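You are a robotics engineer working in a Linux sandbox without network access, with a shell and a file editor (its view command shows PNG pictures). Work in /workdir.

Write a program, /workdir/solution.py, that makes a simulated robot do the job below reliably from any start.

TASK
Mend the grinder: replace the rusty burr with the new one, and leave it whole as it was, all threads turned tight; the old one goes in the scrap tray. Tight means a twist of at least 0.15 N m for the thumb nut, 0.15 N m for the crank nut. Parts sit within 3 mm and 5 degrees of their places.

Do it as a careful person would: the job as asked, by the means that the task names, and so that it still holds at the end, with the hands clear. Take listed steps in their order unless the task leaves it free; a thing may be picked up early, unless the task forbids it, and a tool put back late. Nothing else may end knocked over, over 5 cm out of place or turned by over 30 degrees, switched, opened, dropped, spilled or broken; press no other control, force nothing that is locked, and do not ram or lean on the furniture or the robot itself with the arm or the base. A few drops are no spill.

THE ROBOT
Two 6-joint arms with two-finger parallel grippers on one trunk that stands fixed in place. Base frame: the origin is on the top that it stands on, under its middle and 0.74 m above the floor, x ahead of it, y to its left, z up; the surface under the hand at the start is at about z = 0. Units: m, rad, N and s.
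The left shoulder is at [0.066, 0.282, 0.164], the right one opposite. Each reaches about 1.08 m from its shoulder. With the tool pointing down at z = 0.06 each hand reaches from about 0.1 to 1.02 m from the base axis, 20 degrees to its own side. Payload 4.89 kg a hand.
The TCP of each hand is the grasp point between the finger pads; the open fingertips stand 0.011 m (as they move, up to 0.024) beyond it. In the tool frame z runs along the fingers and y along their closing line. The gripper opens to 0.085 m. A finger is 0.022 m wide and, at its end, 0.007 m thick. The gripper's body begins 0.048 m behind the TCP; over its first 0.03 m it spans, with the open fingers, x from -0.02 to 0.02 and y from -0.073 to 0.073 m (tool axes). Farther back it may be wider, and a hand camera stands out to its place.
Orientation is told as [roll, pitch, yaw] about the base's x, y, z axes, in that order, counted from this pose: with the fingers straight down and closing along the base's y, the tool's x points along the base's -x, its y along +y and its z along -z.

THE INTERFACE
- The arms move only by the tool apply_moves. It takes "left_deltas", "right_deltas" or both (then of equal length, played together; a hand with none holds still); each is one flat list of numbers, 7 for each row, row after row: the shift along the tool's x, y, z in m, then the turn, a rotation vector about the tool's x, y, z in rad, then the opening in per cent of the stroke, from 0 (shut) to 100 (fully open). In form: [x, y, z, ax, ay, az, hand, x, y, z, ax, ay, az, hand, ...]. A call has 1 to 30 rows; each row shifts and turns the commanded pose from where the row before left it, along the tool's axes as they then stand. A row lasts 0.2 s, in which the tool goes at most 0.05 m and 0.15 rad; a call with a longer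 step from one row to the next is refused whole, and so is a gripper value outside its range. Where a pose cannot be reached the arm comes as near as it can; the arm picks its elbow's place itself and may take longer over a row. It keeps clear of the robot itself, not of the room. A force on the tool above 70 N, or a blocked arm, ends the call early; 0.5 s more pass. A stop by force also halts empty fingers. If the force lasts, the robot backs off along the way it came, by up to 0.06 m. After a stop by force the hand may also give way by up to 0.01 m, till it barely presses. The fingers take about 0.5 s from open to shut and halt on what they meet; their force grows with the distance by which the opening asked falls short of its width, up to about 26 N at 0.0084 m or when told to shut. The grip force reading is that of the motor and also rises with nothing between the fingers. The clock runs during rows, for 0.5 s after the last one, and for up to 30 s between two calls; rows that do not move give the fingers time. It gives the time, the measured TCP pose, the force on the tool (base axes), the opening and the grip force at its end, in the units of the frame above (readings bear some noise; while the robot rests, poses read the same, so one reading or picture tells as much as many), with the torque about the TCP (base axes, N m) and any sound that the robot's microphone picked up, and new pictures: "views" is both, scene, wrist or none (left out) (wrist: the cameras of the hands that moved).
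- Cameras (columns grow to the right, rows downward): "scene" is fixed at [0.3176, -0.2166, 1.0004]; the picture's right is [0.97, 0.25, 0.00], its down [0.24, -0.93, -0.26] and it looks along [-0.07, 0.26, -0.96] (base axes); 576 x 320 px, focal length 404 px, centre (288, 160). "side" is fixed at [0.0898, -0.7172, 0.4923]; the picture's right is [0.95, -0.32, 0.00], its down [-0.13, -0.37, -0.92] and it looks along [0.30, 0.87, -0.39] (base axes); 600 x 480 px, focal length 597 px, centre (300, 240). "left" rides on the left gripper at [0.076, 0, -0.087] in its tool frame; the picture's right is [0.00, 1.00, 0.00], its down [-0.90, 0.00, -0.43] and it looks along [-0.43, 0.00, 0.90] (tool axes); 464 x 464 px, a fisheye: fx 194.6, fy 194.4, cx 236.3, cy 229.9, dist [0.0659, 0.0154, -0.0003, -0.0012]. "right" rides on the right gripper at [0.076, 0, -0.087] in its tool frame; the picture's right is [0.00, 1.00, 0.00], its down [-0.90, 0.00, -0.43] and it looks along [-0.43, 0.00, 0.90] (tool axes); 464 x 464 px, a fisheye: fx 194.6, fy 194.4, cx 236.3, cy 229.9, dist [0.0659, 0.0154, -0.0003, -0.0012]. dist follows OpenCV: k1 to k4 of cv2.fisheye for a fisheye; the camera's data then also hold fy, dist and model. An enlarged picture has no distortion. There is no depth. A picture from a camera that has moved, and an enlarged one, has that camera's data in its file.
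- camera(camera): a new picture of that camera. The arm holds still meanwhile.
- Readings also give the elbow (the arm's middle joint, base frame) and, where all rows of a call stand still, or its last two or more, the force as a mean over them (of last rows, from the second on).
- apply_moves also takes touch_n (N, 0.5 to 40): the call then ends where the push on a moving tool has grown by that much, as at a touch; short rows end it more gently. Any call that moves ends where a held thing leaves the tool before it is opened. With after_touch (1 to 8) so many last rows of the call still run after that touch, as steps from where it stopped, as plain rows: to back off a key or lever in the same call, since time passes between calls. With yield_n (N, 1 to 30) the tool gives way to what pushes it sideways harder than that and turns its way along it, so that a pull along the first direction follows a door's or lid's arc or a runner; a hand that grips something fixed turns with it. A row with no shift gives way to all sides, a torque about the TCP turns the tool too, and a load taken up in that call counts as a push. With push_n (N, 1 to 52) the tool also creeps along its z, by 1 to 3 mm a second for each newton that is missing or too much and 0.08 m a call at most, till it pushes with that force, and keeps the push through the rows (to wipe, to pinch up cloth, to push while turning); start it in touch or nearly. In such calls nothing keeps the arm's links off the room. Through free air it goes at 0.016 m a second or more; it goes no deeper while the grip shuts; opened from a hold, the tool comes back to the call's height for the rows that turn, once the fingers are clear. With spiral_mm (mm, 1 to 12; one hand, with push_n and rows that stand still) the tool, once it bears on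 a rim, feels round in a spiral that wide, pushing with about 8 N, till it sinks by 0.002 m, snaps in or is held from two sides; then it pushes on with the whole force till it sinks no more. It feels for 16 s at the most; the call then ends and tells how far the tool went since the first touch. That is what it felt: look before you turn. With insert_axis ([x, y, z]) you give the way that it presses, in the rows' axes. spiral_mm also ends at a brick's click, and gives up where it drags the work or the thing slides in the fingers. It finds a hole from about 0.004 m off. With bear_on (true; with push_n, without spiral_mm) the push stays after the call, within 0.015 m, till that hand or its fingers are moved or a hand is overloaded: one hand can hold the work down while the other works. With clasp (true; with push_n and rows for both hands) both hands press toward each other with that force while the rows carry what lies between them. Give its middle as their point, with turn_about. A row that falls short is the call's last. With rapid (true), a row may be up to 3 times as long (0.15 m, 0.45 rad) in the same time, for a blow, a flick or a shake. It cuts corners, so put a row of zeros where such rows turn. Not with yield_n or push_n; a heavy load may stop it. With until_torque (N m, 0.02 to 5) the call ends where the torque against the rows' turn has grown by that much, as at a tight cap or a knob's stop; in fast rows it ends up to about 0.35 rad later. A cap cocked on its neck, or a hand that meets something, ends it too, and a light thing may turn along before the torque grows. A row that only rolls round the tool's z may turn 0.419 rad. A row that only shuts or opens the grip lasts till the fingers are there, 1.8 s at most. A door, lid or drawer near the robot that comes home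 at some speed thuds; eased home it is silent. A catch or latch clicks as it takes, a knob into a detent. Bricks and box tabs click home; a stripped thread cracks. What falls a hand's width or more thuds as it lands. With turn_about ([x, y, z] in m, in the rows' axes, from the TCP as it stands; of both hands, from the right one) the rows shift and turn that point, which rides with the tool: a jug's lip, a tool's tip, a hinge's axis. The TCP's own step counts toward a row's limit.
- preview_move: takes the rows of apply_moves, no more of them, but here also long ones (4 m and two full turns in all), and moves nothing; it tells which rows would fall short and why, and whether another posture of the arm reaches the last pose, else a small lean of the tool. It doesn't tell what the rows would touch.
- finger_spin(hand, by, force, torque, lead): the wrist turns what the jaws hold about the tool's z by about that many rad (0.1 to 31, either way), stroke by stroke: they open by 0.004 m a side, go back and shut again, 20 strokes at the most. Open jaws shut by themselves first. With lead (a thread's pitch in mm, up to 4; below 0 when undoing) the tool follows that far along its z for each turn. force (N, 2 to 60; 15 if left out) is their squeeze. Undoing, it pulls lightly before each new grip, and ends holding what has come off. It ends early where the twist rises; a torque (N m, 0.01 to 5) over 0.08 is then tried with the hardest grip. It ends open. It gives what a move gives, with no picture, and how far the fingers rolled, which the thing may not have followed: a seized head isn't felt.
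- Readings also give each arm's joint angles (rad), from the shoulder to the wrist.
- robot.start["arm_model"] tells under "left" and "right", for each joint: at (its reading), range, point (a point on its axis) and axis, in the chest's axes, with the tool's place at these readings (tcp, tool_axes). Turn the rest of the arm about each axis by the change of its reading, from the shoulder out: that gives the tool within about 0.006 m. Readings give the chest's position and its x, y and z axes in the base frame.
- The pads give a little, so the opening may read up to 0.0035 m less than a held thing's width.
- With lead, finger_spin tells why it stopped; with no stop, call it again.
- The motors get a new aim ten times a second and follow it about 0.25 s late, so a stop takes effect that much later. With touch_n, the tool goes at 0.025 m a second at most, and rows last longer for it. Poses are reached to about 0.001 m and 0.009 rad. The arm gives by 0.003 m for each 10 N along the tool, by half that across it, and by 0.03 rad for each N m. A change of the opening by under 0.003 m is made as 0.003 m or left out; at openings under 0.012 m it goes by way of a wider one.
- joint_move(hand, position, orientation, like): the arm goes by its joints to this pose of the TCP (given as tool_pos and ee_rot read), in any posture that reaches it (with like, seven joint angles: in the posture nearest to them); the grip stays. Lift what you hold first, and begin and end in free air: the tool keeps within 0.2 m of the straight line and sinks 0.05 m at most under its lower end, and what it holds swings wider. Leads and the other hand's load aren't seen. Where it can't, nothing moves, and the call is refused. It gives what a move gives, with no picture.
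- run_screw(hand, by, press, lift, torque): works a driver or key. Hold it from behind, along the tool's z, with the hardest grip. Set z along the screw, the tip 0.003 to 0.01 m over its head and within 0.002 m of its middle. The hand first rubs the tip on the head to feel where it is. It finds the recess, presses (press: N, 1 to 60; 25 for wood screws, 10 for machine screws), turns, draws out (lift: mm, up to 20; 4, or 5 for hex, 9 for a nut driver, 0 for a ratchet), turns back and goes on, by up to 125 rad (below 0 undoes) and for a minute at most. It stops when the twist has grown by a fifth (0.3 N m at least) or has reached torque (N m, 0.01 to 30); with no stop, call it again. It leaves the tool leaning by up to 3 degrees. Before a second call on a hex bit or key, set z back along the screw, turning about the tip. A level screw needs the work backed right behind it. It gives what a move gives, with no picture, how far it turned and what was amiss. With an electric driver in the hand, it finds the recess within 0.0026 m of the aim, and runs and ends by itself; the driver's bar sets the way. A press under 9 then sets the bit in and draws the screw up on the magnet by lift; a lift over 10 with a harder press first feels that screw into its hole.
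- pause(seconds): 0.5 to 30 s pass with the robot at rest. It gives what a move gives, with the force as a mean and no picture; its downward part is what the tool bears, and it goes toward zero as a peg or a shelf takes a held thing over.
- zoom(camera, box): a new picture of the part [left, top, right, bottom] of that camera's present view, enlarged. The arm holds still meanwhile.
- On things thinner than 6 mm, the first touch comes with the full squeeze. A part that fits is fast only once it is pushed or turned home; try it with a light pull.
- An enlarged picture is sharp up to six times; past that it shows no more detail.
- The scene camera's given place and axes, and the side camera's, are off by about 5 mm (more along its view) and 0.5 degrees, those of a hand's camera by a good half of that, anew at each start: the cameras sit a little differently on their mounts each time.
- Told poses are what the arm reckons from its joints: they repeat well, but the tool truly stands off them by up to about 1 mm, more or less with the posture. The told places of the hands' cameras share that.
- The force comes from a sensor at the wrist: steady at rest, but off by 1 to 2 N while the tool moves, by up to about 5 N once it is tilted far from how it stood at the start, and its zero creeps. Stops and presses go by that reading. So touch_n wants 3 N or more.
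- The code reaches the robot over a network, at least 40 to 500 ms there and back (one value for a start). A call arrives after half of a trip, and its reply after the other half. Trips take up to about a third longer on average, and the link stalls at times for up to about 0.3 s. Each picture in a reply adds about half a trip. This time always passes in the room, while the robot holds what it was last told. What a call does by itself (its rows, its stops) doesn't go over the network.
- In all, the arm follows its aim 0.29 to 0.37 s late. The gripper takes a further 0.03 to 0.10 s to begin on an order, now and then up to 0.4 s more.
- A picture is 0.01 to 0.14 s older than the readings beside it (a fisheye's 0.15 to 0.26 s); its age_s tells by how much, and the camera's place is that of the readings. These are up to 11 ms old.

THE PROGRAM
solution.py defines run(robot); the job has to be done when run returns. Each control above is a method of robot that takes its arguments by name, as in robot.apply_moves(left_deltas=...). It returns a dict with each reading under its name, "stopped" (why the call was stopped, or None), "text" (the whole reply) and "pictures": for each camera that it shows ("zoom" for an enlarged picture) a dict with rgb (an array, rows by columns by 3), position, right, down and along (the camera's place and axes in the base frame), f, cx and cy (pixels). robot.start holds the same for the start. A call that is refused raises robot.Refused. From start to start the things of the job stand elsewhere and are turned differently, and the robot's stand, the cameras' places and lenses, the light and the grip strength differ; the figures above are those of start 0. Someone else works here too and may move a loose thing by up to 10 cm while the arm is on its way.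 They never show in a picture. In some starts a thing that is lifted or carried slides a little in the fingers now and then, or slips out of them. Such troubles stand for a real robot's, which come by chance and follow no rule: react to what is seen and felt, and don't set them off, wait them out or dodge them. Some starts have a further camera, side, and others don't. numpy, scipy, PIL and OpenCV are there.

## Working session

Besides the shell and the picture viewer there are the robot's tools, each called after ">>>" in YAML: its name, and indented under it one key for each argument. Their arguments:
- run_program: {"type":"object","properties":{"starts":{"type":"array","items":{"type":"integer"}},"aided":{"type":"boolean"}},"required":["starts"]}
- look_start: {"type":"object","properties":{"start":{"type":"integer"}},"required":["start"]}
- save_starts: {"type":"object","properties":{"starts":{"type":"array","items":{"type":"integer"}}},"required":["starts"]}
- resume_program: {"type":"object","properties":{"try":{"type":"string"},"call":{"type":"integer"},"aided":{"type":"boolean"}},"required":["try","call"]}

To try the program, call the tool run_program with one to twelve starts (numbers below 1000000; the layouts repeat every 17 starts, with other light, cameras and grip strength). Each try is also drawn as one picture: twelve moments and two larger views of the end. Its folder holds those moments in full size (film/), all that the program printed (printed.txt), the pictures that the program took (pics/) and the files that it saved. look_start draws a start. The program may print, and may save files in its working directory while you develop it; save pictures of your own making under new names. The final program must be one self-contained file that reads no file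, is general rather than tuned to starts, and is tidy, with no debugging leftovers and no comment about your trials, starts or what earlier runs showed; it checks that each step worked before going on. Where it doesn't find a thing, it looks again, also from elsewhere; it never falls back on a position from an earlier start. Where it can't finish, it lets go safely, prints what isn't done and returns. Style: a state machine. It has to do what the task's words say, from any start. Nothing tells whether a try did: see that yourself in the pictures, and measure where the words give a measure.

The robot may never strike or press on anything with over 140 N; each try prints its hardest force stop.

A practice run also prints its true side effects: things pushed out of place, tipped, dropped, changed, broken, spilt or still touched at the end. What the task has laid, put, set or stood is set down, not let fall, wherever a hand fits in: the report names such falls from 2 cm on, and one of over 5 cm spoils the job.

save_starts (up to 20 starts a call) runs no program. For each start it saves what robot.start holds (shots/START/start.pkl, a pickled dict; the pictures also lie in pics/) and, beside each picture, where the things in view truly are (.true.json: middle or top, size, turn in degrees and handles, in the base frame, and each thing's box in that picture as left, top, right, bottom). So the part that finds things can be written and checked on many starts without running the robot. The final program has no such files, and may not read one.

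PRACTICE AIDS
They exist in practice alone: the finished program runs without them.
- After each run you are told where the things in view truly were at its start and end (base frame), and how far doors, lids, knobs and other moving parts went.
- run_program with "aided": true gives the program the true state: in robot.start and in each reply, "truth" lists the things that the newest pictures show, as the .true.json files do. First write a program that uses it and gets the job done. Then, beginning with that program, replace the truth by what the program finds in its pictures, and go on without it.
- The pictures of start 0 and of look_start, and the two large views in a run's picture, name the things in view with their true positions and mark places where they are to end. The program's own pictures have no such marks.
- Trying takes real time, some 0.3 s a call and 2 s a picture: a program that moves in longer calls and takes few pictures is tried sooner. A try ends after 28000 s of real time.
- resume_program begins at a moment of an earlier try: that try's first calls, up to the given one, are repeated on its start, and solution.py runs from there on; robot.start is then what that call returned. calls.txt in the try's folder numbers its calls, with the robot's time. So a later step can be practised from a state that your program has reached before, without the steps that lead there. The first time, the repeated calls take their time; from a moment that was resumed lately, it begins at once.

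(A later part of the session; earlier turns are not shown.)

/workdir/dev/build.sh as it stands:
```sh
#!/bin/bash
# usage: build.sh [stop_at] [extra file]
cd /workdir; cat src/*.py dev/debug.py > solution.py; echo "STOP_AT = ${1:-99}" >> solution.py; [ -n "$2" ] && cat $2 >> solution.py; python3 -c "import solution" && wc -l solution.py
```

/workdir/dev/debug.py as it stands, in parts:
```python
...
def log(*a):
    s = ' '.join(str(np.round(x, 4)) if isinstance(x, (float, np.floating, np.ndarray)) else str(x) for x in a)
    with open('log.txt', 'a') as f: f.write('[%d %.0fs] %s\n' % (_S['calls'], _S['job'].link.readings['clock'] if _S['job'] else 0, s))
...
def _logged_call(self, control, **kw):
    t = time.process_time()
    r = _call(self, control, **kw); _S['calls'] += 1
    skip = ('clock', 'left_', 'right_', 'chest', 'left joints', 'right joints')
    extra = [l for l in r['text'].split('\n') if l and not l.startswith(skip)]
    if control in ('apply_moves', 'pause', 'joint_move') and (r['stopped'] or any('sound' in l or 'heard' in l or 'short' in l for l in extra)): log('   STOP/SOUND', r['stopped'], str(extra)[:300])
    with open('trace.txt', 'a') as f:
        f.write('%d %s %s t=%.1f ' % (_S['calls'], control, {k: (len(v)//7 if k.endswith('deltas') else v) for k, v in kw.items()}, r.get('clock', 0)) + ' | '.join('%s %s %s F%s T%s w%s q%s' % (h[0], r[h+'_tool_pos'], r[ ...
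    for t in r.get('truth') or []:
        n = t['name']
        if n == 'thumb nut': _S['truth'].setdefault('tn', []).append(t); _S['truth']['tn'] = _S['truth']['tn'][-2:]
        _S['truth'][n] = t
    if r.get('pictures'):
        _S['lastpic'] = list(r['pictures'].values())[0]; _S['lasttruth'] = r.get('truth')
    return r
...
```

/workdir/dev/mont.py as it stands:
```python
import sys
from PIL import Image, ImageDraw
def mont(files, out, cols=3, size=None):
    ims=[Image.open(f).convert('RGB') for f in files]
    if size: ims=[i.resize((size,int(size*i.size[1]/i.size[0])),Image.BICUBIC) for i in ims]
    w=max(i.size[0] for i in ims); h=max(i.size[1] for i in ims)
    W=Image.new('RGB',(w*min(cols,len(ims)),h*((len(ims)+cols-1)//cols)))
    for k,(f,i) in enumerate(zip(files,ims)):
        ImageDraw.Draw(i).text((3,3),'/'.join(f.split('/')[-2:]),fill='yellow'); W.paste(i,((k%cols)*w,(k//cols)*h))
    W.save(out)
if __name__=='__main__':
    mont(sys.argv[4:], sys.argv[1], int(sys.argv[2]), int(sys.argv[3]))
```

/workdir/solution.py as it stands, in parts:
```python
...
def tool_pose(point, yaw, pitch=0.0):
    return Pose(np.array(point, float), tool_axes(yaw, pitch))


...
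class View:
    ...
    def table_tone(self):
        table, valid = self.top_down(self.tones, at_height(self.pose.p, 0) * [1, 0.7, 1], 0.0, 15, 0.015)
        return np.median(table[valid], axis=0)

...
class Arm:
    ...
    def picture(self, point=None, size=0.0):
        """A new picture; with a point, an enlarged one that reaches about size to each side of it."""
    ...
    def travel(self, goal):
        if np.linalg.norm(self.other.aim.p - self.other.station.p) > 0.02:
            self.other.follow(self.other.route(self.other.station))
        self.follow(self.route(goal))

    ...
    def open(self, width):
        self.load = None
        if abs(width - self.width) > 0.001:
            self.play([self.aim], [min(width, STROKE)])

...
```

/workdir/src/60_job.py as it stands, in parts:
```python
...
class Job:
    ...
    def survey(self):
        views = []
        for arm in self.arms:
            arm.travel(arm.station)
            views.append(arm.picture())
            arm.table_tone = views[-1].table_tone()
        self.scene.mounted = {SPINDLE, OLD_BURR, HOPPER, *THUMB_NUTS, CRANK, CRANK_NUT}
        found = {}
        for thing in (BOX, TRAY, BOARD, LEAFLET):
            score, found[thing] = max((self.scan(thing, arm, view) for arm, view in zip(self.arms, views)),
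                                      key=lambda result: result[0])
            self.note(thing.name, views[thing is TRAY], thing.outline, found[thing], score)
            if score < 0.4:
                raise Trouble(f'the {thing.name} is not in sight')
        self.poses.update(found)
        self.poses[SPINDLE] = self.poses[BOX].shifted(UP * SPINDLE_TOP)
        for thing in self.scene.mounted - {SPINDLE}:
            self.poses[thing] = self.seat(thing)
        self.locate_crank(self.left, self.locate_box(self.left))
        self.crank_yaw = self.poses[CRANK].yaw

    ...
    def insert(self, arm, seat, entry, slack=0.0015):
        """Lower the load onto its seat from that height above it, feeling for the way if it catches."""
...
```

```bash
cd /workdir; ls runs/013_start2 | head -20; cut -c1-190 runs/013_start2/log.txt; cat runs/013_start8/log.txt | head -3; python3 dev/mont.py tmp/a.png 4 400 runs/013_start8/v/*.jpg $(ls runs/013_start2/v/*.jpg | grep -v crank_nut | tail -n +5 | head -15)
```

```text
calls.txt
ck
film
film.png
log.txt
pics
printed.txt
solution.py
trace.txt
v
[0 0s] ===== 0 survey
[7 10s] box m=0.54 [389.  57.   0.] yaw 80.0 tilt 0.0  | T [0.39, 0.055, 0.053] -143.0 0
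[7 10s] scrap tray m=0.85 [ 372. -160.    0.] yaw 90.0 tilt 0.0  
[7 10s] spares board m=0.79 [364. 332.   0.] yaw 110.0 tilt 0.0  | T [0.363, 0.333, 0.013] -70.0 0
[7 10s] leaflet m=0.73 [542.  72.   0.] yaw 3.0 tilt 0.0  
[10 19s] box m=0.58 [392.1  52.9  -0.1] yaw 82.4 tilt 0.0  | T [0.39, 0.055, 0.053] -143.0 0
[10 19s] crank m=0.58 [392.1  52.8 196.8] yaw 169.7 tilt 0.0  | T [0.347, 0.061, 0.207] 172.0 0
[10 19s] ===== 1 calibrate
[14 30s] crank nut m=0.99 [389.2  53.3 208.8] yaw 82.4 tilt 0.0  | T [0.389, 0.056, 0.205] 172.0 0
[17 34s] crank nut m=0.94 [389.4  53.8 208.9] yaw 0.0 tilt 0.0  | T [0.389, 0.056, 0.205] 172.0 0
[20 40s] crank nut m=0.97 [386.9  55.7 209.1] yaw 0.0 tilt 0.0  | T [0.389, 0.056, 0.205] 172.0 0
[23 43s] crank nut m=0.99 [386.8  56.  209.4] yaw 0.0 tilt 0.0  | T [0.389, 0.056, 0.205] 172.0 0
[26 46s] crank nut m=0.59 [386.5  56.7 213.6] yaw 0.0 tilt 0.0  | T [0.389, 0.056, 0.205] 172.0 0
[29 52s] crank nut m=0.91 [389.8  57.1 209.4] yaw 0.0 tilt 0.0  | T [0.389, 0.056, 0.205] 172.0 0
[32 55s] crank nut m=1.00 [390.2  56.6 209.9] yaw 0.0 tilt 0.0  | T [0.389, 0.056, 0.205] 172.0 0
[32 55s] calibration [-0.0019  0.0019 -0.0022] [-0.0008  0.0027 -0.0113] [0.3886 0.0556 0.2114] 0.0014
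[36 65s] crank nut m=0.99 [390.3  56.9 208.1] yaw 0.0 tilt 0.0  | T [0.389, 0.056, 0.205] 172.0 0
[39 68s] crank nut m=0.87 [390.5  56.5 208.9] yaw 0.0 tilt 0.0  | T [0.389, 0.056, 0.205] 172.0 0
[42 74s] crank nut m=0.99 [389.2  53.7 207.9] yaw 0.0 tilt 0.0  | T [0.389, 0.056, 0.205] 172.0 0
[45 78s] crank nut m=0.99 [389.   53.5 208.1] yaw 0.0 tilt 0.0  | T [0.389, 0.056, 0.205] 172.0 0
[48 81s] crank nut m=0.59 [389.9  53.5 212.8] yaw 0.0 tilt 0.0  | T [0.389, 0.056, 0.205] 172.0 0
[51 87s] crank nut m=0.95 [387.1  56.  207.8] yaw 0.0 tilt 0.0  | T [0.389, 0.056, 0.205] 172.0 0
[54 90s] crank nut m=0.99 [386.9  56.2 208.1] yaw 0.0 tilt 0.0  | T [0.389, 0.056, 0.205] 172.0 0
[54 90s] calibration [ 0.0008  0.     -0.0046] [-0.0016  0.004  -0.0007] [0.389  0.0555 0.2114] 0.0013
[57 93s] box m=0.52 [389.5  54.4  -0. ] yaw 82.9 tilt 0.0  | T [0.39, 0.055, 0.053] -143.0 0
[57 93s] crank m=0.75 [389.6  54.5 197. ] yaw 171.6 tilt 0.0  | T [0.347, 0.061, 0.207] 172.0 0
[60 98s] board m=0.99 [362.1 332.6  -0.2] yaw 110.3 tilt 0.0  | T [0.363, 0.333, 0.013] -70.0 0
[60 98s] new burr m=0.62 [282.1 332.6  37. ] yaw 0.0 tilt 0.0  | T [0.287, 0.335, 0.022] 2.0 28
[60 98s] ===== 2 take_off_crank_nut
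[64 107s] crank nut m=0.87 [388.9  55.4 211.8] yaw 0.5 tilt 0.0  | T [0.389, 0.056, 0.205] 172.0 0
[86 134s] box m=0.53 [389.8  54.8  -0.1] yaw 82.6 tilt 0.0  | T [0.39, 0.055, 0.053] -143.0 0
[86 134s] crank m=0.96 [389.8  54.7 196.7] yaw -53.5 tilt 0.0  | T [0.415, 0.021, 0.207] -54.0 0
[95 151s] crank nut m=0.79 [390.9  54.5 212. ] yaw 0.2 tilt 0.0  | T [0.39, 0.055, 0.205] -54.0 0
[128 231s] pull crank nut 7.1301 0.9
[137 254s] held crank nut m=0.98 [325.3 199.9  48.5] yaw 51.8 tilt 0.7 d=[ 0.1 -0.5  0.7] | T [0.325, 0.2, 0.041] 42.0 1
[145 264s]    STOP/SOUND stopped in row 8 (left hand): the force on the tool changed by as much as was asked; the commanded pose now lies on the row's line, as far along as the tool got ["st
[146 266s] set down crank nut [ 0.0002 -0.      0.0007] [ 0.9 -0.9  1.3]
[148 268s] ===== 3 take_off_crank
[152 276s] crank m=0.86 [390.8  53.9 197. ] yaw -51.3 tilt 6.4  | T [0.417, 0.02, 0.204] -51.0 7
[168 297s] held crank m=0.69 [250.2 151.3  42.4] yaw -137.2 tilt 1.1 d=[ 0.2 -0.1  0.4] | T [0.219, 0.123, 0.053] -137.0 1
[176 307s]    STOP/SOUND stopped in row 7 (left hand): the force on the tool changed by as much as was asked; the commanded pose now lies on the row's line, as far along as the tool got ["st
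[177 308s] set down crank [-0.0006 -0.0001  0.0028] [ 0.5 -0.2  1.3]
[0 0s] ===== 0 survey
[7 10s] box m=0.39 [ 404. -501.    0.] yaw 0.0 tilt 0.0  | T [0.211, 0.058, 0.053] -22.0 0
[7 10s] Traceback (most recent call last):
```

View /workdir/tmp/a.png

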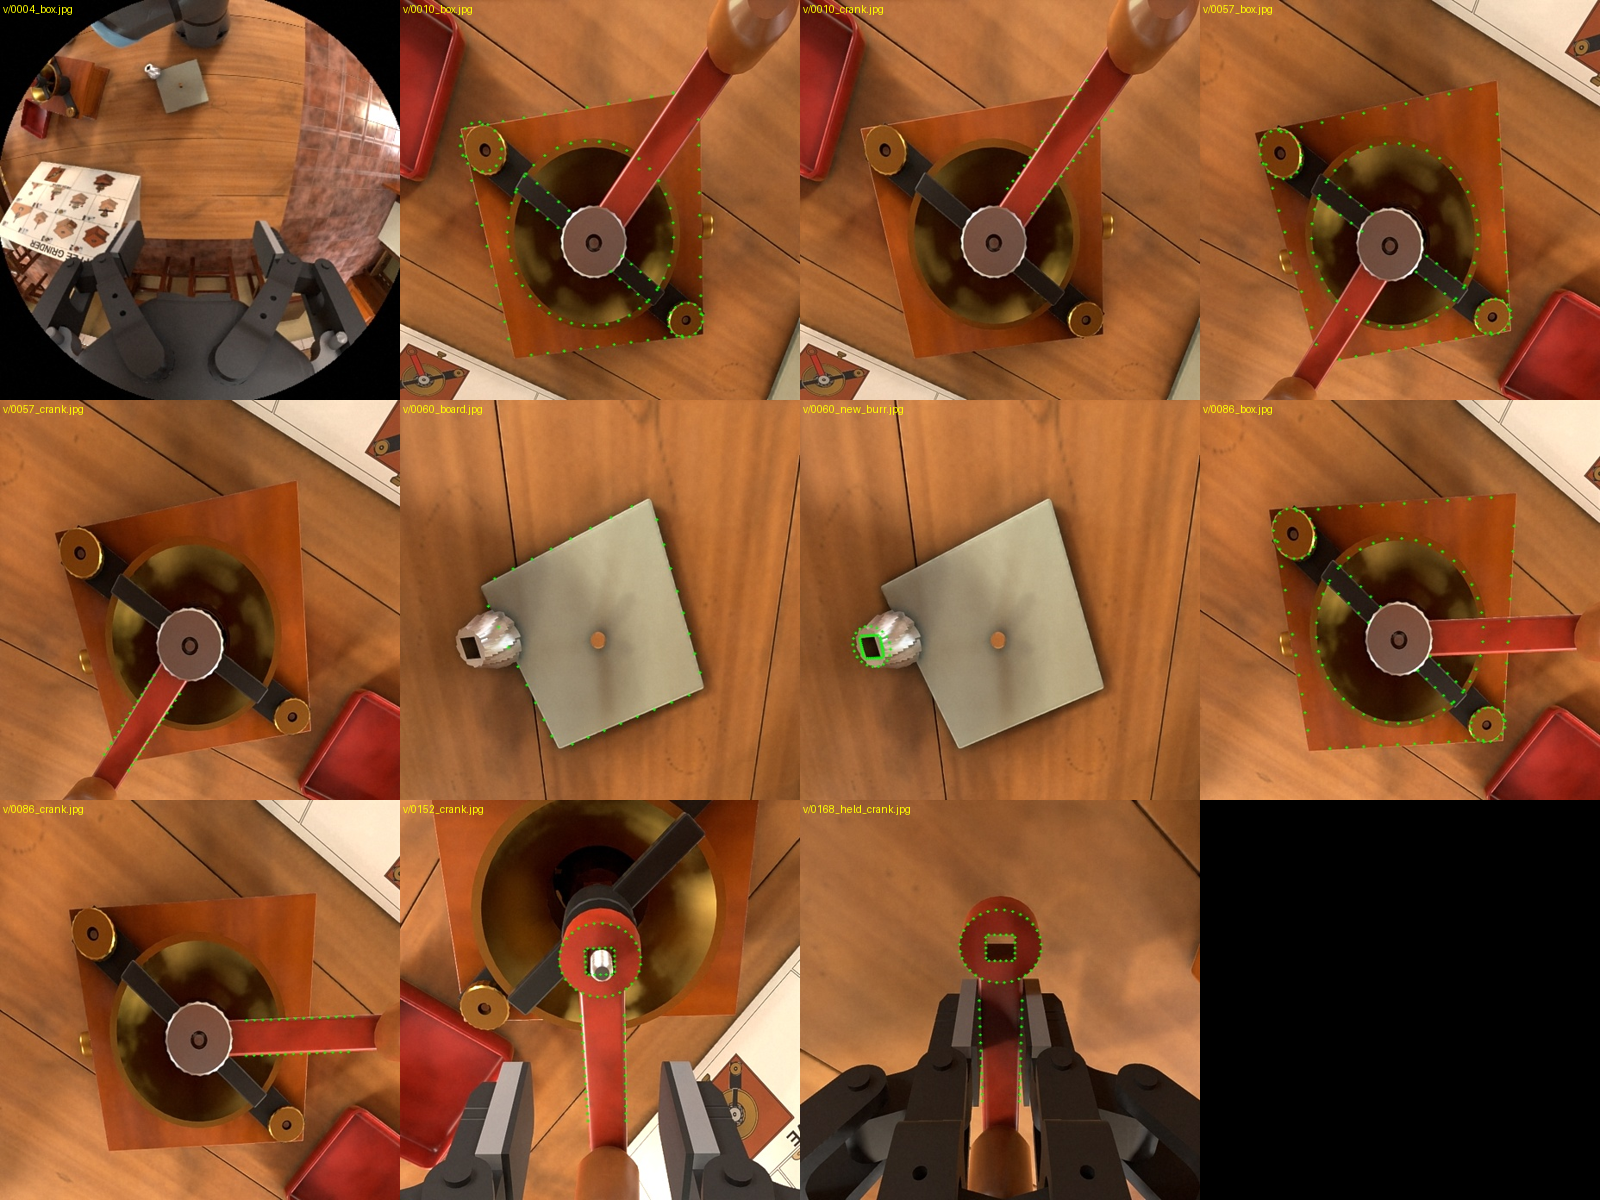

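```bash
cd /workdir; python3 - <<'E'
s=open('src/60_job.py').read()
s=s.replace("""        views = []
        for arm in self.arms:
            arm.travel(arm.station)
            views.append(arm.picture())
            arm.table_tone = views[-1].table_tone()
""","""        views = []
        for arm, y in ((self.right, -0.12), (self.left, 0.18)):
            arm.travel(tool_pose((0.38, y, 0.38), 0))
            views.insert(0, arm.picture())
            arm.table_tone = views[0].table_tone()
""")
open('src/60_job.py','w').write(s)
s=open('dev/debug.py').read()
s=s.replace("log('   STOP/SOUND', r['stopped'], str(extra)[:300])","log('   STOP/SOUND', (r['stopped'] or '')[:70], [l[:150] for l in extra if not l.startswith('stopped')])")
open('dev/debug.py','w').write(s)
E
dev/build.sh
```

```text
1479 solution.py
```

>>> run_program:
  starts: [8,2,9,13,7]
  aided: true

```text
start 8: the program ran to its end; ended at 250 s after 136 calls; force stops 0; side effects: grinder top nut is still touched; picture: runs/014_start8/film.png
truly, at the start (base frame, m): grinder box middle [0.211, 0.058, 0.053], turned -22.0 degrees; grounds box middle [0.202, 0.035, 0.035], turned -22.0 degrees; grinder spindle middle [0.211, 0.058, 0.137], turned -67.0 degrees; burr middle [0.199, 0.29, 0.022], turned 173.0 degrees; grinder hopper middle [0.211, 0.058, 0.133], turned 23.0 degrees; grinder crank middle [0.228, 0.019, 0.207], turned -67.0 degrees; thumb nut middle [0.136, 0.027, 0.101], turned -22.0 degrees; thumb nut middle [0.287, 0.09, 0.101], turned -22.0 degrees; crank nut middle [0.212, 0.058, 0.205], turned -67.0 degrees; rusty burr middle [0.211, 0.058, 0.107], turned -67.0 degrees; grinder scrap top [0.264, -0.161, 0.004], turned -122.0 degrees; grinder leaflet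 middle [0.555, 0.003, 0.133], turned -101.0 degrees; scrap tray middle [0.264, -0.161, 0.013], turned -122.0 degrees
truly, at the end (base frame, m): grinder box middle [0.211, 0.058, 0.053], turned -22.0 degrees; grounds box middle [0.202, 0.035, 0.035], turned -22.0 degrees; grinder spindle middle [0.212, 0.058, 0.137], turned -54.0 degrees; burr middle [0.199, 0.29, 0.022], turned 173.0 degrees; grinder hopper middle [0.211, 0.058, 0.133], turned 23.0 degrees; grinder crank middle [0.237, 0.022, 0.204], turned -53.0 degrees; thumb nut middle [0.136, 0.027, 0.101], turned -22.0 degrees; thumb nut middle [0.287, 0.09, 0.101], turned -22.0 degrees; crank nut middle [0.212, 0.058, 0.249], turned -11.0 degrees; rusty burr middle [0.211, 0.059, 0.107], turned -54.0 degrees; grinder scrap top [0.264, -0.161, 0.004], turned -122.0 degrees; scrap tray middle [0.264, -0.161, 0.013], turned -122.0 degrees; grinder leaflet middle [0.555, 0.003, 0.133], turned -101.0 degrees; spares board middle [0.243, 0.365, 0.013], turned -74.0 degrees
truly, parts that move: brown mailer right inner wall turns from 90 (shut) to 0 (open) degrees: 0 at the start, 0 to 0 on the way, 0 at the end; brown mailer left outer wall turns from 90 (shut) to 0 (open) degrees: 0 at the start, 0 to 0 on the way, 0 at the end
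FAIL take_off_crank_nut Trouble('the right arm finds no free way') calls 136

start 2: the program ran to its end; ended at 479 s after 275 calls; force stops 0; side effects: none; picture: runs/014_start2/film.png
truly, at the start (base frame, m): grinder box middle [0.39, 0.055, 0.053], turned -143.0 degrees; grounds box middle [0.375, 0.075, 0.035], turned -143.0 degrees; grinder spindle middle [0.389, 0.055, 0.137], turned 172.0 degrees; burr middle [0.287, 0.335, 0.022], turned 2.0 degrees; grinder hopper middle [0.39, 0.055, 0.133], turned -98.0 degrees; grinder crank middle [0.347, 0.061, 0.207], turned 172.0 degrees; thumb nut middle [0.401, 0.137, 0.101], turned -143.0 degrees; thumb nut middle [0.379, -0.026, 0.101], turned -143.0 degrees; crank nut middle [0.389, 0.056, 0.205], turned 172.0 degrees; rusty burr middle [0.39, 0.055, 0.107], turned 172.0 degrees; grinder scrap top [0.372, -0.158, 0.004], turned -89.0 degrees; grinder leaflet middle [0.636, 0.08, 0.133], turned -87.0 degrees; spares board middle [0.363, 0.333, 0.013], turned -70.0 degrees
truly, at the end (base frame, m): grinder box middle [0.39, 0.055, 0.053], turned -142.0 degrees; grounds box middle [0.374, 0.075, 0.035], turned -142.0 degrees; grinder spindle middle [0.389, 0.056, 0.137], turned -52.0 degrees; burr middle [0.287, 0.335, 0.022], turned 2.0 degrees; grinder hopper middle [0.39, 0.055, 0.133], turned -97.0 degrees; grinder crank middle [0.261, -0.041, 0.02], turned -74.0 degrees; thumb nut middle [0.4, 0.137, 0.107], turned -27.0 degrees; thumb nut middle [0.379, -0.026, 0.101], turned -142.0 degrees; crank nut middle [0.275, 0.175, 0.007], turned 90.0 degrees; rusty burr middle [0.389, 0.056, 0.107], turned -52.0 degrees; grinder scrap top [0.372, -0.158, 0.004], turned -89.0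 degrees; spares board middle [0.363, 0.333, 0.013], turned -70.0 degrees; grinder leaflet middle [0.636, 0.08, 0.133], turned -87.0 degrees; scrap tray middle [0.372, -0.158, 0.013], turned -89.0 degrees
FAIL take_off_thumb_nut Trouble('the first thumb nut does not come free') calls 275

start 9: the program ran to its end; ended at 332 s after 170 calls; force stops 0; side effects: none; picture: runs/014_start9/film.png
truly, at the start (base frame, m): grinder box middle [0.158, 0.127, 0.053], turned -67.0 degrees; grounds box middle [0.135, 0.117, 0.035], turned -67.0 degrees; grinder spindle middle [0.158, 0.127, 0.137], turned -112.0 degrees; burr middle [0.22, 0.387, 0.025], turned -164.0 degrees; grinder hopper middle [0.158, 0.127, 0.133], turned -22.0 degrees; grinder crank middle [0.142, 0.087, 0.207], turned -112.0 degrees; thumb nut middle [0.082, 0.158, 0.101], turned -67.0 degrees; thumb nut middle [0.234, 0.096, 0.101], turned -67.0 degrees; crank nut middle [0.157, 0.126, 0.205], turned -112.0 degrees; rusty burr middle [0.158, 0.127, 0.107], turned -112.0 degrees; grinder scrap top [0.304, -0.077, 0.004], turned -100.0 degrees; grinder leaflet middle [0.579, 0.155, 0.133], turned -85.0 degrees
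truly, at the end (base frame, m): grinder box middle [0.158, 0.127, 0.053], turned -67.0 degrees; grounds box middle [0.135, 0.117, 0.035], turned -67.0 degrees; grinder spindle middle [0.158, 0.127, 0.137], turned -43.0 degrees; burr middle [0.22, 0.387, 0.025], turned -164.0 degrees; grinder hopper middle [0.158, 0.127, 0.133], turned -22.0 degrees; grinder crank middle [0.342, 0.038, 0.012], turned -157.0 degrees; thumb nut middle [0.082, 0.158, 0.101], turned -67.0 degrees; thumb nut middle [0.234, 0.096, 0.101], turned -67.0 degrees; crank nut middle [0.299, 0.199, 0.007], turned -4.0 degrees; rusty burr middle [0.157, 0.127, 0.107], turned -43.0 degrees; grinder scrap top [0.304, -0.077, 0.004], turned -100.0 degrees; grinder leaflet middle [0.579, 0.155, 0.133], turned -85.0 degrees; scrap tray middle [0.304, -0.077, 0.013], turned -100.0 degrees; spares board middle [0.243, 0.336, 0.013], turned -77.0 degrees
FAIL take_off_crank Trouble('the left arm was stopped on its way: stopped in row 10 (left hand): the held thing left the tool; the commanded pose is now the measured one') calls 170

start 13: the program ran to its end; ended at 740 s after 401 calls; force stops 0; side effects: none; picture: runs/014_start13/film.png
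truly, at the start (base frame, m): grinder box middle [0.373, 0.021, 0.053], turned -150.0 degrees; grounds box middle [0.361, 0.042, 0.035], turned -150.0 degrees; grinder spindle middle [0.373, 0.021, 0.137], turned 165.0 degrees; burr middle [0.406, 0.187, 0.025], turned 60.0 degrees; grinder hopper middle [0.373, 0.021, 0.133], turned -105.0 degrees; grinder crank middle [0.332, 0.032, 0.207], turned 165.0 degrees; thumb nut middle [0.395, 0.1, 0.101], turned -150.0 degrees; thumb nut middle [0.352, -0.058, 0.101], turned -150.0 degrees; crank nut middle [0.373, 0.021, 0.205], turned 165.0 degrees; rusty burr middle [0.373, 0.021, 0.107], turned 165.0 degrees; grinder scrap top [0.337, -0.209, 0.004], turned -108.0 degrees; scrap tray middle [0.337, -0.209, 0.013], turned -108.0 degrees; grinder leaflet middle [0.689, -0.016, 0.133], turned -100.0 degrees
truly, at the end (base frame, m): grinder box middle [0.372, 0.02, 0.053], turned -151.0 degrees; grounds box middle [0.359, 0.042, 0.035], turned -150.0 degrees; grinder spindle middle [0.371, 0.02, 0.137], turned -54.0 degrees; burr middle [0.406, 0.187, 0.025], turned 60.0 degrees; grinder hopper middle [0.372, 0.02, 0.133], turned -106.0 degrees; grinder crank middle [0.524, 0.059, 0.02], turned -91.0 degrees; thumb nut middle [0.525, 0.224, 0.007], turned -70.0 degrees; thumb nut middle [0.252, -0.074, 0.007], turned -67.0 degrees; crank nut middle [0.251, 0.125, 0.007], turned -63.0 degrees; rusty burr middle [0.371, 0.021, 0.107], turned -53.0 degrees; grinder scrap top [0.337, -0.209, 0.004], turned -108.0 degrees; spares board middle [0.36, 0.239, 0.013], turned -98.0 degrees; scrap tray middle [0.337, -0.209, 0.013], turned -108.0 degrees; grinder leaflet middle [0.689, -0.016, 0.133], turned -100.0 degrees
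FAIL take_off_hopper Trouble('the hopper is not where it was') calls 401

start 7: the program ran to its end; ended at 1042 s after 581 calls; force stops 0; side effects: grinder hopper is still touched; picture: runs/014_start7/film.png
truly, at the start (base frame, m): grinder box middle [0.302, 0.062, 0.053], turned -73.0 degrees; grounds box middle [0.279, 0.055, 0.035], turned -73.0 degrees; grinder spindle middle [0.302, 0.062, 0.137], turned -118.0 degrees; burr middle [0.36, 0.276, 0.025], turned -43.0 degrees; grinder hopper middle [0.302, 0.062, 0.133], turned -28.0 degrees; grinder crank middle [0.282, 0.024, 0.207], turned -118.0 degrees; thumb nut middle [0.23, 0.1, 0.101], turned -73.0 degrees; thumb nut middle [0.375, 0.024, 0.101], turned -73.0 degrees; crank nut middle [0.302, 0.062, 0.205], turned -118.0 degrees; rusty burr middle [0.302, 0.062, 0.107], turned -118.0 degrees; grinder scrap top [0.394, -0.224, 0.004], turned -70.0 degrees; grinder leaflet middle [0.664, -0.014, 0.133], turned -77.0 degrees; scrap tray middle [0.394, -0.224, 0.013], turned -70.0 degrees
truly, at the end (base frame, m): grinder box middle [0.302, 0.062, 0.053], turned -73.0 degrees; grounds box middle [0.278, 0.055, 0.035], turned -73.0 degrees; grinder spindle middle [0.301, 0.062, 0.137], turned -52.0 degrees; burr middle [0.301, 0.061, 0.107], turned -52.0 degrees; grinder hopper middle [0.297, 0.065, 0.278], turned -28.0 degrees; grinder crank middle [0.475, 0.043, 0.02], turned -52.0 degrees; thumb nut middle [0.151, 0.175, 0.007], turned 18.0 degrees; thumb nut middle [0.449, -0.048, 0.007], turned -131.0 degrees; crank nut middle [0.225, 0.2, 0.007], turned -165.0 degrees; rusty burr middle [0.391, -0.223, 0.019], turned 0.0 degrees; grinder scrap top [0.394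, -0.224, 0.004], turned -70.0 degrees; spares board middle [0.32, 0.288, 0.013], turned -116.0 degrees; scrap tray middle [0.394, -0.224, 0.013], turned -70.0 degrees; grinder leaflet middle [0.664, -0.014, 0.133], turned -77.0 degrees
truly, parts that move: brown mailer left outer wall turns from 90 (shut) to 0 (open) degrees: 0 at the start, 0 to 0 on the way, 0 at the end; brown mailer right outer wall turns from 90 (shut) to 0 (open) degrees: 0 at the start, 0 to 0 on the way, 0 at the end; brown mailer right inner wall turns from 90 (shut) to 0 (open) degrees: 0 at the start, 0 to 0 on the way, 0 at the end; brown mailer right wall top turns from 90 (shut) to 0 (open) degrees: 0 at the start, 0 to 0 on the way, 0 at the end; brown mailer left inner wall turns from 90 (shut) to 0 (open) degrees: 0 at the start, 0 to 0 on the way, 0 at the end
FAIL fit_hopper Trouble('the hopper is not seen in the fingers') calls 581
```

```bash
cd /workdir; f(){ grep -v "^ *File\|^    \|^$\|Traceback" $1 | sed -n "/===== $2 /,\$p" | cut -c1-170; }; f runs/014_start7/log.txt 4; echo; f runs/014_start2/log.txt 4; echo;  f runs/014_start9/log.txt 3; tail -3 runs/014_start9/trace.txt | cut -c1-330; f runs/014_start13/log.txt 6
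```

```text
[185 339s] ===== 4 take_off_thumb_nut first thumb nut
[188 344s] box m=0.52 [302.   62.8   0.2] yaw 152.5 tilt 0.0  | T [0.302, 0.062, 0.053] -73.0 0
[192 349s] first thumb nut m=0.81 [229.6 100.5 108.4] yaw 152.5 tilt 0.0  | T [0.23, 0.1, 0.101] -73.0 0
[270 509s] pull first thumb nut 6.3153 1.7
[277 517s] held first thumb nut m=0.93 [147.2 177.3  39.6] yaw 116.6 tilt 0.6 d=[-3.1  1.4  1.5] | T [0.149, 0.177, 0.031] 18.0 1
[285 528s]    STOP/SOUND stopped in row 8 (left hand): the force on the tool changed by as much []
[286 529s] set down first thumb nut [-0.0008  0.0002  0.0015] [ 0.  -0.8  0.6]
[288 532s] ===== 5 take_off_thumb_nut second thumb nut
[292 543s] box m=0.54 [301.9  62.7   0.1] yaw 152.6 tilt 0.0  | T [0.301, 0.063, 0.053] -73.0 0
[296 552s] second thumb nut m=0.76 [374.4  23.5 108.4] yaw -27.4 tilt 0.0  | T [0.374, 0.025, 0.101] -73.0 0
[379 716s] pull second thumb nut 6.3153 2.0
[391 739s] pull second thumb nut 7.1047 2.2
[403 761s] pull second thumb nut 7.8941 1.7
[410 770s] held second thumb nut m=0.96 [451.9 -51.4  39.8] yaw -62.9 tilt 0.2 d=[ 2.4 -1.4  1.8] | T [0.45, -0.05, 0.031] -130.0 0
[418 780s]    STOP/SOUND stopped in row 6 (right hand): the force on the tool changed by as muc []
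[419 781s] set down second thumb nut [0.0005 0.0002 0.0037] [-0.9  0.7  0.3]
[421 784s] ===== 6 take_off_hopper
[426 797s] box m=0.49 [303.1  62.4   0. ] yaw 152.1 tilt 0.0  | T [0.302, 0.062, 0.053] -73.0 0
[430 803s] hopper m=0.40 [306.6  60.1  88.1] yaw 151.8 tilt 0.0  | T [0.302, 0.062, 0.133] -28.0 0
[451 834s] held hopper m=0.39 [ 244.6 -123.7   28.9] yaw 179.2 tilt 0.5 d=[-5.1 -0.  -1.5] | T [0.245, -0.123, 0.076] 0.0 0
[456 841s]    STOP/SOUND stopped in row 6 (left hand): the force on the tool changed by as much []
[457 843s] set down hopper [ 0.0001 -0.0002  0.0035] [ 0.2  0.2 -2.5]
[459 845s] ===== 7 scrap_old_burr
[463 857s] box m=0.58 [301.7  60.8   0.2] yaw 152.0 tilt 0.0  | T [0.302, 0.062, 0.053] -73.0 0
[466 860s] spindle m=0.88 [301.7  60.9 209.2] yaw -51.3 tilt 0.0  | T [0.302, 0.062, 0.137] -53.0 0
[489 899s] held rusty burr m=0.61 [ 391.2 -223.3   66.2] yaw -1.3 tilt 4.2 d=[-0.9  0.2 -0.5] | T [0.392, -0.223, 0.051] -1.0 1
[497 910s]    STOP/SOUND stopped in row 8 (right hand): the force on the tool changed by as muc []
[498 912s] set down rusty burr [0.0006 0.0007 0.0011] [ 0.7 -0.2 -2.6]
[500 914s] ===== 8 fit_new_burr
[504 924s] box m=0.67 [302.1  62.2   0.3] yaw 151.8 tilt 0.0  | T [0.302, 0.062, 0.053] -73.0 0
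[507 928s] spindle m=0.81 [301.5  61.8 209.1] yaw -52.2 tilt 0.0  | T [0.301, 0.062, 0.137] -53.0 0
[510 933s] board m=1.00 [324.7 284.6  -0.3] yaw 154.2 tilt 0.0  | T [0.324, 0.284, 0.013] -116.0 0
[510 933s] new burr m=0.72 [360.7 275.6  37. ] yaw 45.0 tilt 0.0  | T [0.36, 0.276, 0.025] -43.0 0
[513 937s] new burr m=0.70 [359.9 275.6  34.4] yaw 47.2 tilt 6.6  | T [0.36, 0.276, 0.025] -43.0 0
[516 940s] new burr m=0.72 [360.2 275.7  38.9] yaw 47.3 tilt 5.3  | T [0.36, 0.276, 0.025] -43.0 0
[538 973s] held new burr m=0.72 [296.7  62.1 260.3] yaw 37.5 tilt 5.2 d=[-2.9 -0.1 -2. ] | T [0.299, 0.062, 0.248] -53.0 6
[549 997s] insert new burr [0. 0. 0.] -0.0025 [ 1.6  1.7 -2.6] [0.03, 0.16, 0.1]
[551 1000s] ===== 9 fit_hopper
[554 1005s] box m=0.65 [302.   62.5   0.4] yaw 151.8 tilt 0.0  | T [0.302, 0.062, 0.053] -73.0 0
[557 1009s] spindle m=0.87 [301.3  61.7 209.1] yaw -52.1 tilt 0.0  | T [0.301, 0.062, 0.137] -52.0 0
[561 1016s] hopper m=0.39 [ 255.4 -124.3    0. ] yaw -179.3 tilt 0.0  | T [0.25, -0.125, 0.045] 1.0 0
[581 1041s] held hopper m=0.34 [293.9  64.6 233.3] yaw 151.6 tilt 1.1 d=[-7.4  2.   0.4] | T [0.297, 0.065, 0.278] -28.0 0
<run_path>.Trouble: the hopper is not seen in the fingers

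[184 313s] ===== 4 take_off_thumb_nut first thumb nut
[187 318s] box m=0.54 [389.2  56.    0. ] yaw 82.8 tilt 0.0  | T [0.39, 0.055, 0.053] -143.0 0
[191 323s] first thumb nut m=0.78 [400.3 136.7 108.2] yaw 82.8 tilt 0.0  | T [0.401, 0.137, 0.101] -143.0 0
[274 477s] pull first thumb nut 6.3153 0.5
[275 479s]    STOP/SOUND stopped in row 2 (left hand): the held thing left the tool; the comman []
<run_path>.Trouble: the first thumb nut does not come free

[147 297s] ===== 3 take_off_crank
[151 306s] crank m=0.80 [159.1 125.3 197.4] yaw -42.5 tilt 1.9  | T [0.19, 0.096, 0.204] -43.0 8
[170 332s]    STOP/SOUND stopped in row 10 (left hand): the held thing left the tool; the comma ['head pan, tilt: [0.131, 1.215]', 'heard: thud']
<run_path>.Trouble: the left arm was stopped on its way: stopped in row 10 (left hand): the held thing left the tool; the commanded pose is now the measured one
168 apply_moves {'left_deltas': 6, 'touch_n': 9} t=328.1 l [0.1788, 0.1059, 0.2314] [0.031, -0.004, -0.745] F[-0.2, 0.3, -0.9] T[-0.02, 0.0, -0.01] w0.0141 q0.079 | r [0.4203, -0.3796, 0.3995] [-0.002, -0.002, 0.002] F[-0.7, -0.6, -0.2] T[0.08, -0.11, 0.0] w0.0506 q-0.267 ['head pan, tilt: [0.131, 1.215]']
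169 apply_moves {'left_deltas': 2} t=329.4 l [0.1791, 0.1056, 0.2526] [0.031, -0.005, -0.745] F[0.1, -0.1, -0.9] T[0.03, 0.04, 0.01] w0.0141 q0.079 | r [0.4203, -0.3796, 0.3994] [-0.002, -0.002, 0.002] F[-1.0, -0.7, -0.1] T[0.11, -0.14, 0.0] w0.0506 q-0.267 ['head pan, tilt: [0.131, 1.215]']
170 apply_moves {'left_deltas': 14} t=332.3 l [0.345, 0.1041, 0.2236] [-0.004, 0.005, -0.745] F[0.2, -0.4, 0.2] T[0.06, 0.04, 0.03] w0.0 q-0.23 | r [0.4203, -0.3796, 0.3995] [-0.002, -0.002, 0.002] F[-0.9, -0.3, 0.0] T[0.04, -0.13, 0.0] w0.0506 q-0.269 ['head pan, tilt: [0.131, 1.215]', 'heard: thud', 'stopped in row 10 (left ha
[394 729s] ===== 6 take_off_hopper
[397 734s] box m=0.51 [370.1  19.5   0.1] yaw 74.6 tilt 0.0  | T [0.372, 0.02, 0.053] -151.0 0
[401 740s] hopper m=0.34 [372.1  21.3  88. ] yaw 74.4 tilt 0.0  | T [0.372, 0.02, 0.133] -106.0 0
<run_path>.Trouble: the hopper is not where it was
```

```bash
cd /workdir; python3 dev/mont.py tmp/a.png 4 400 $(ls runs/014_start7/v/*.jpg | tail -15) $(ls runs/014_start13/v/*.jpg | tail -1)
```

```text
(no output)
```

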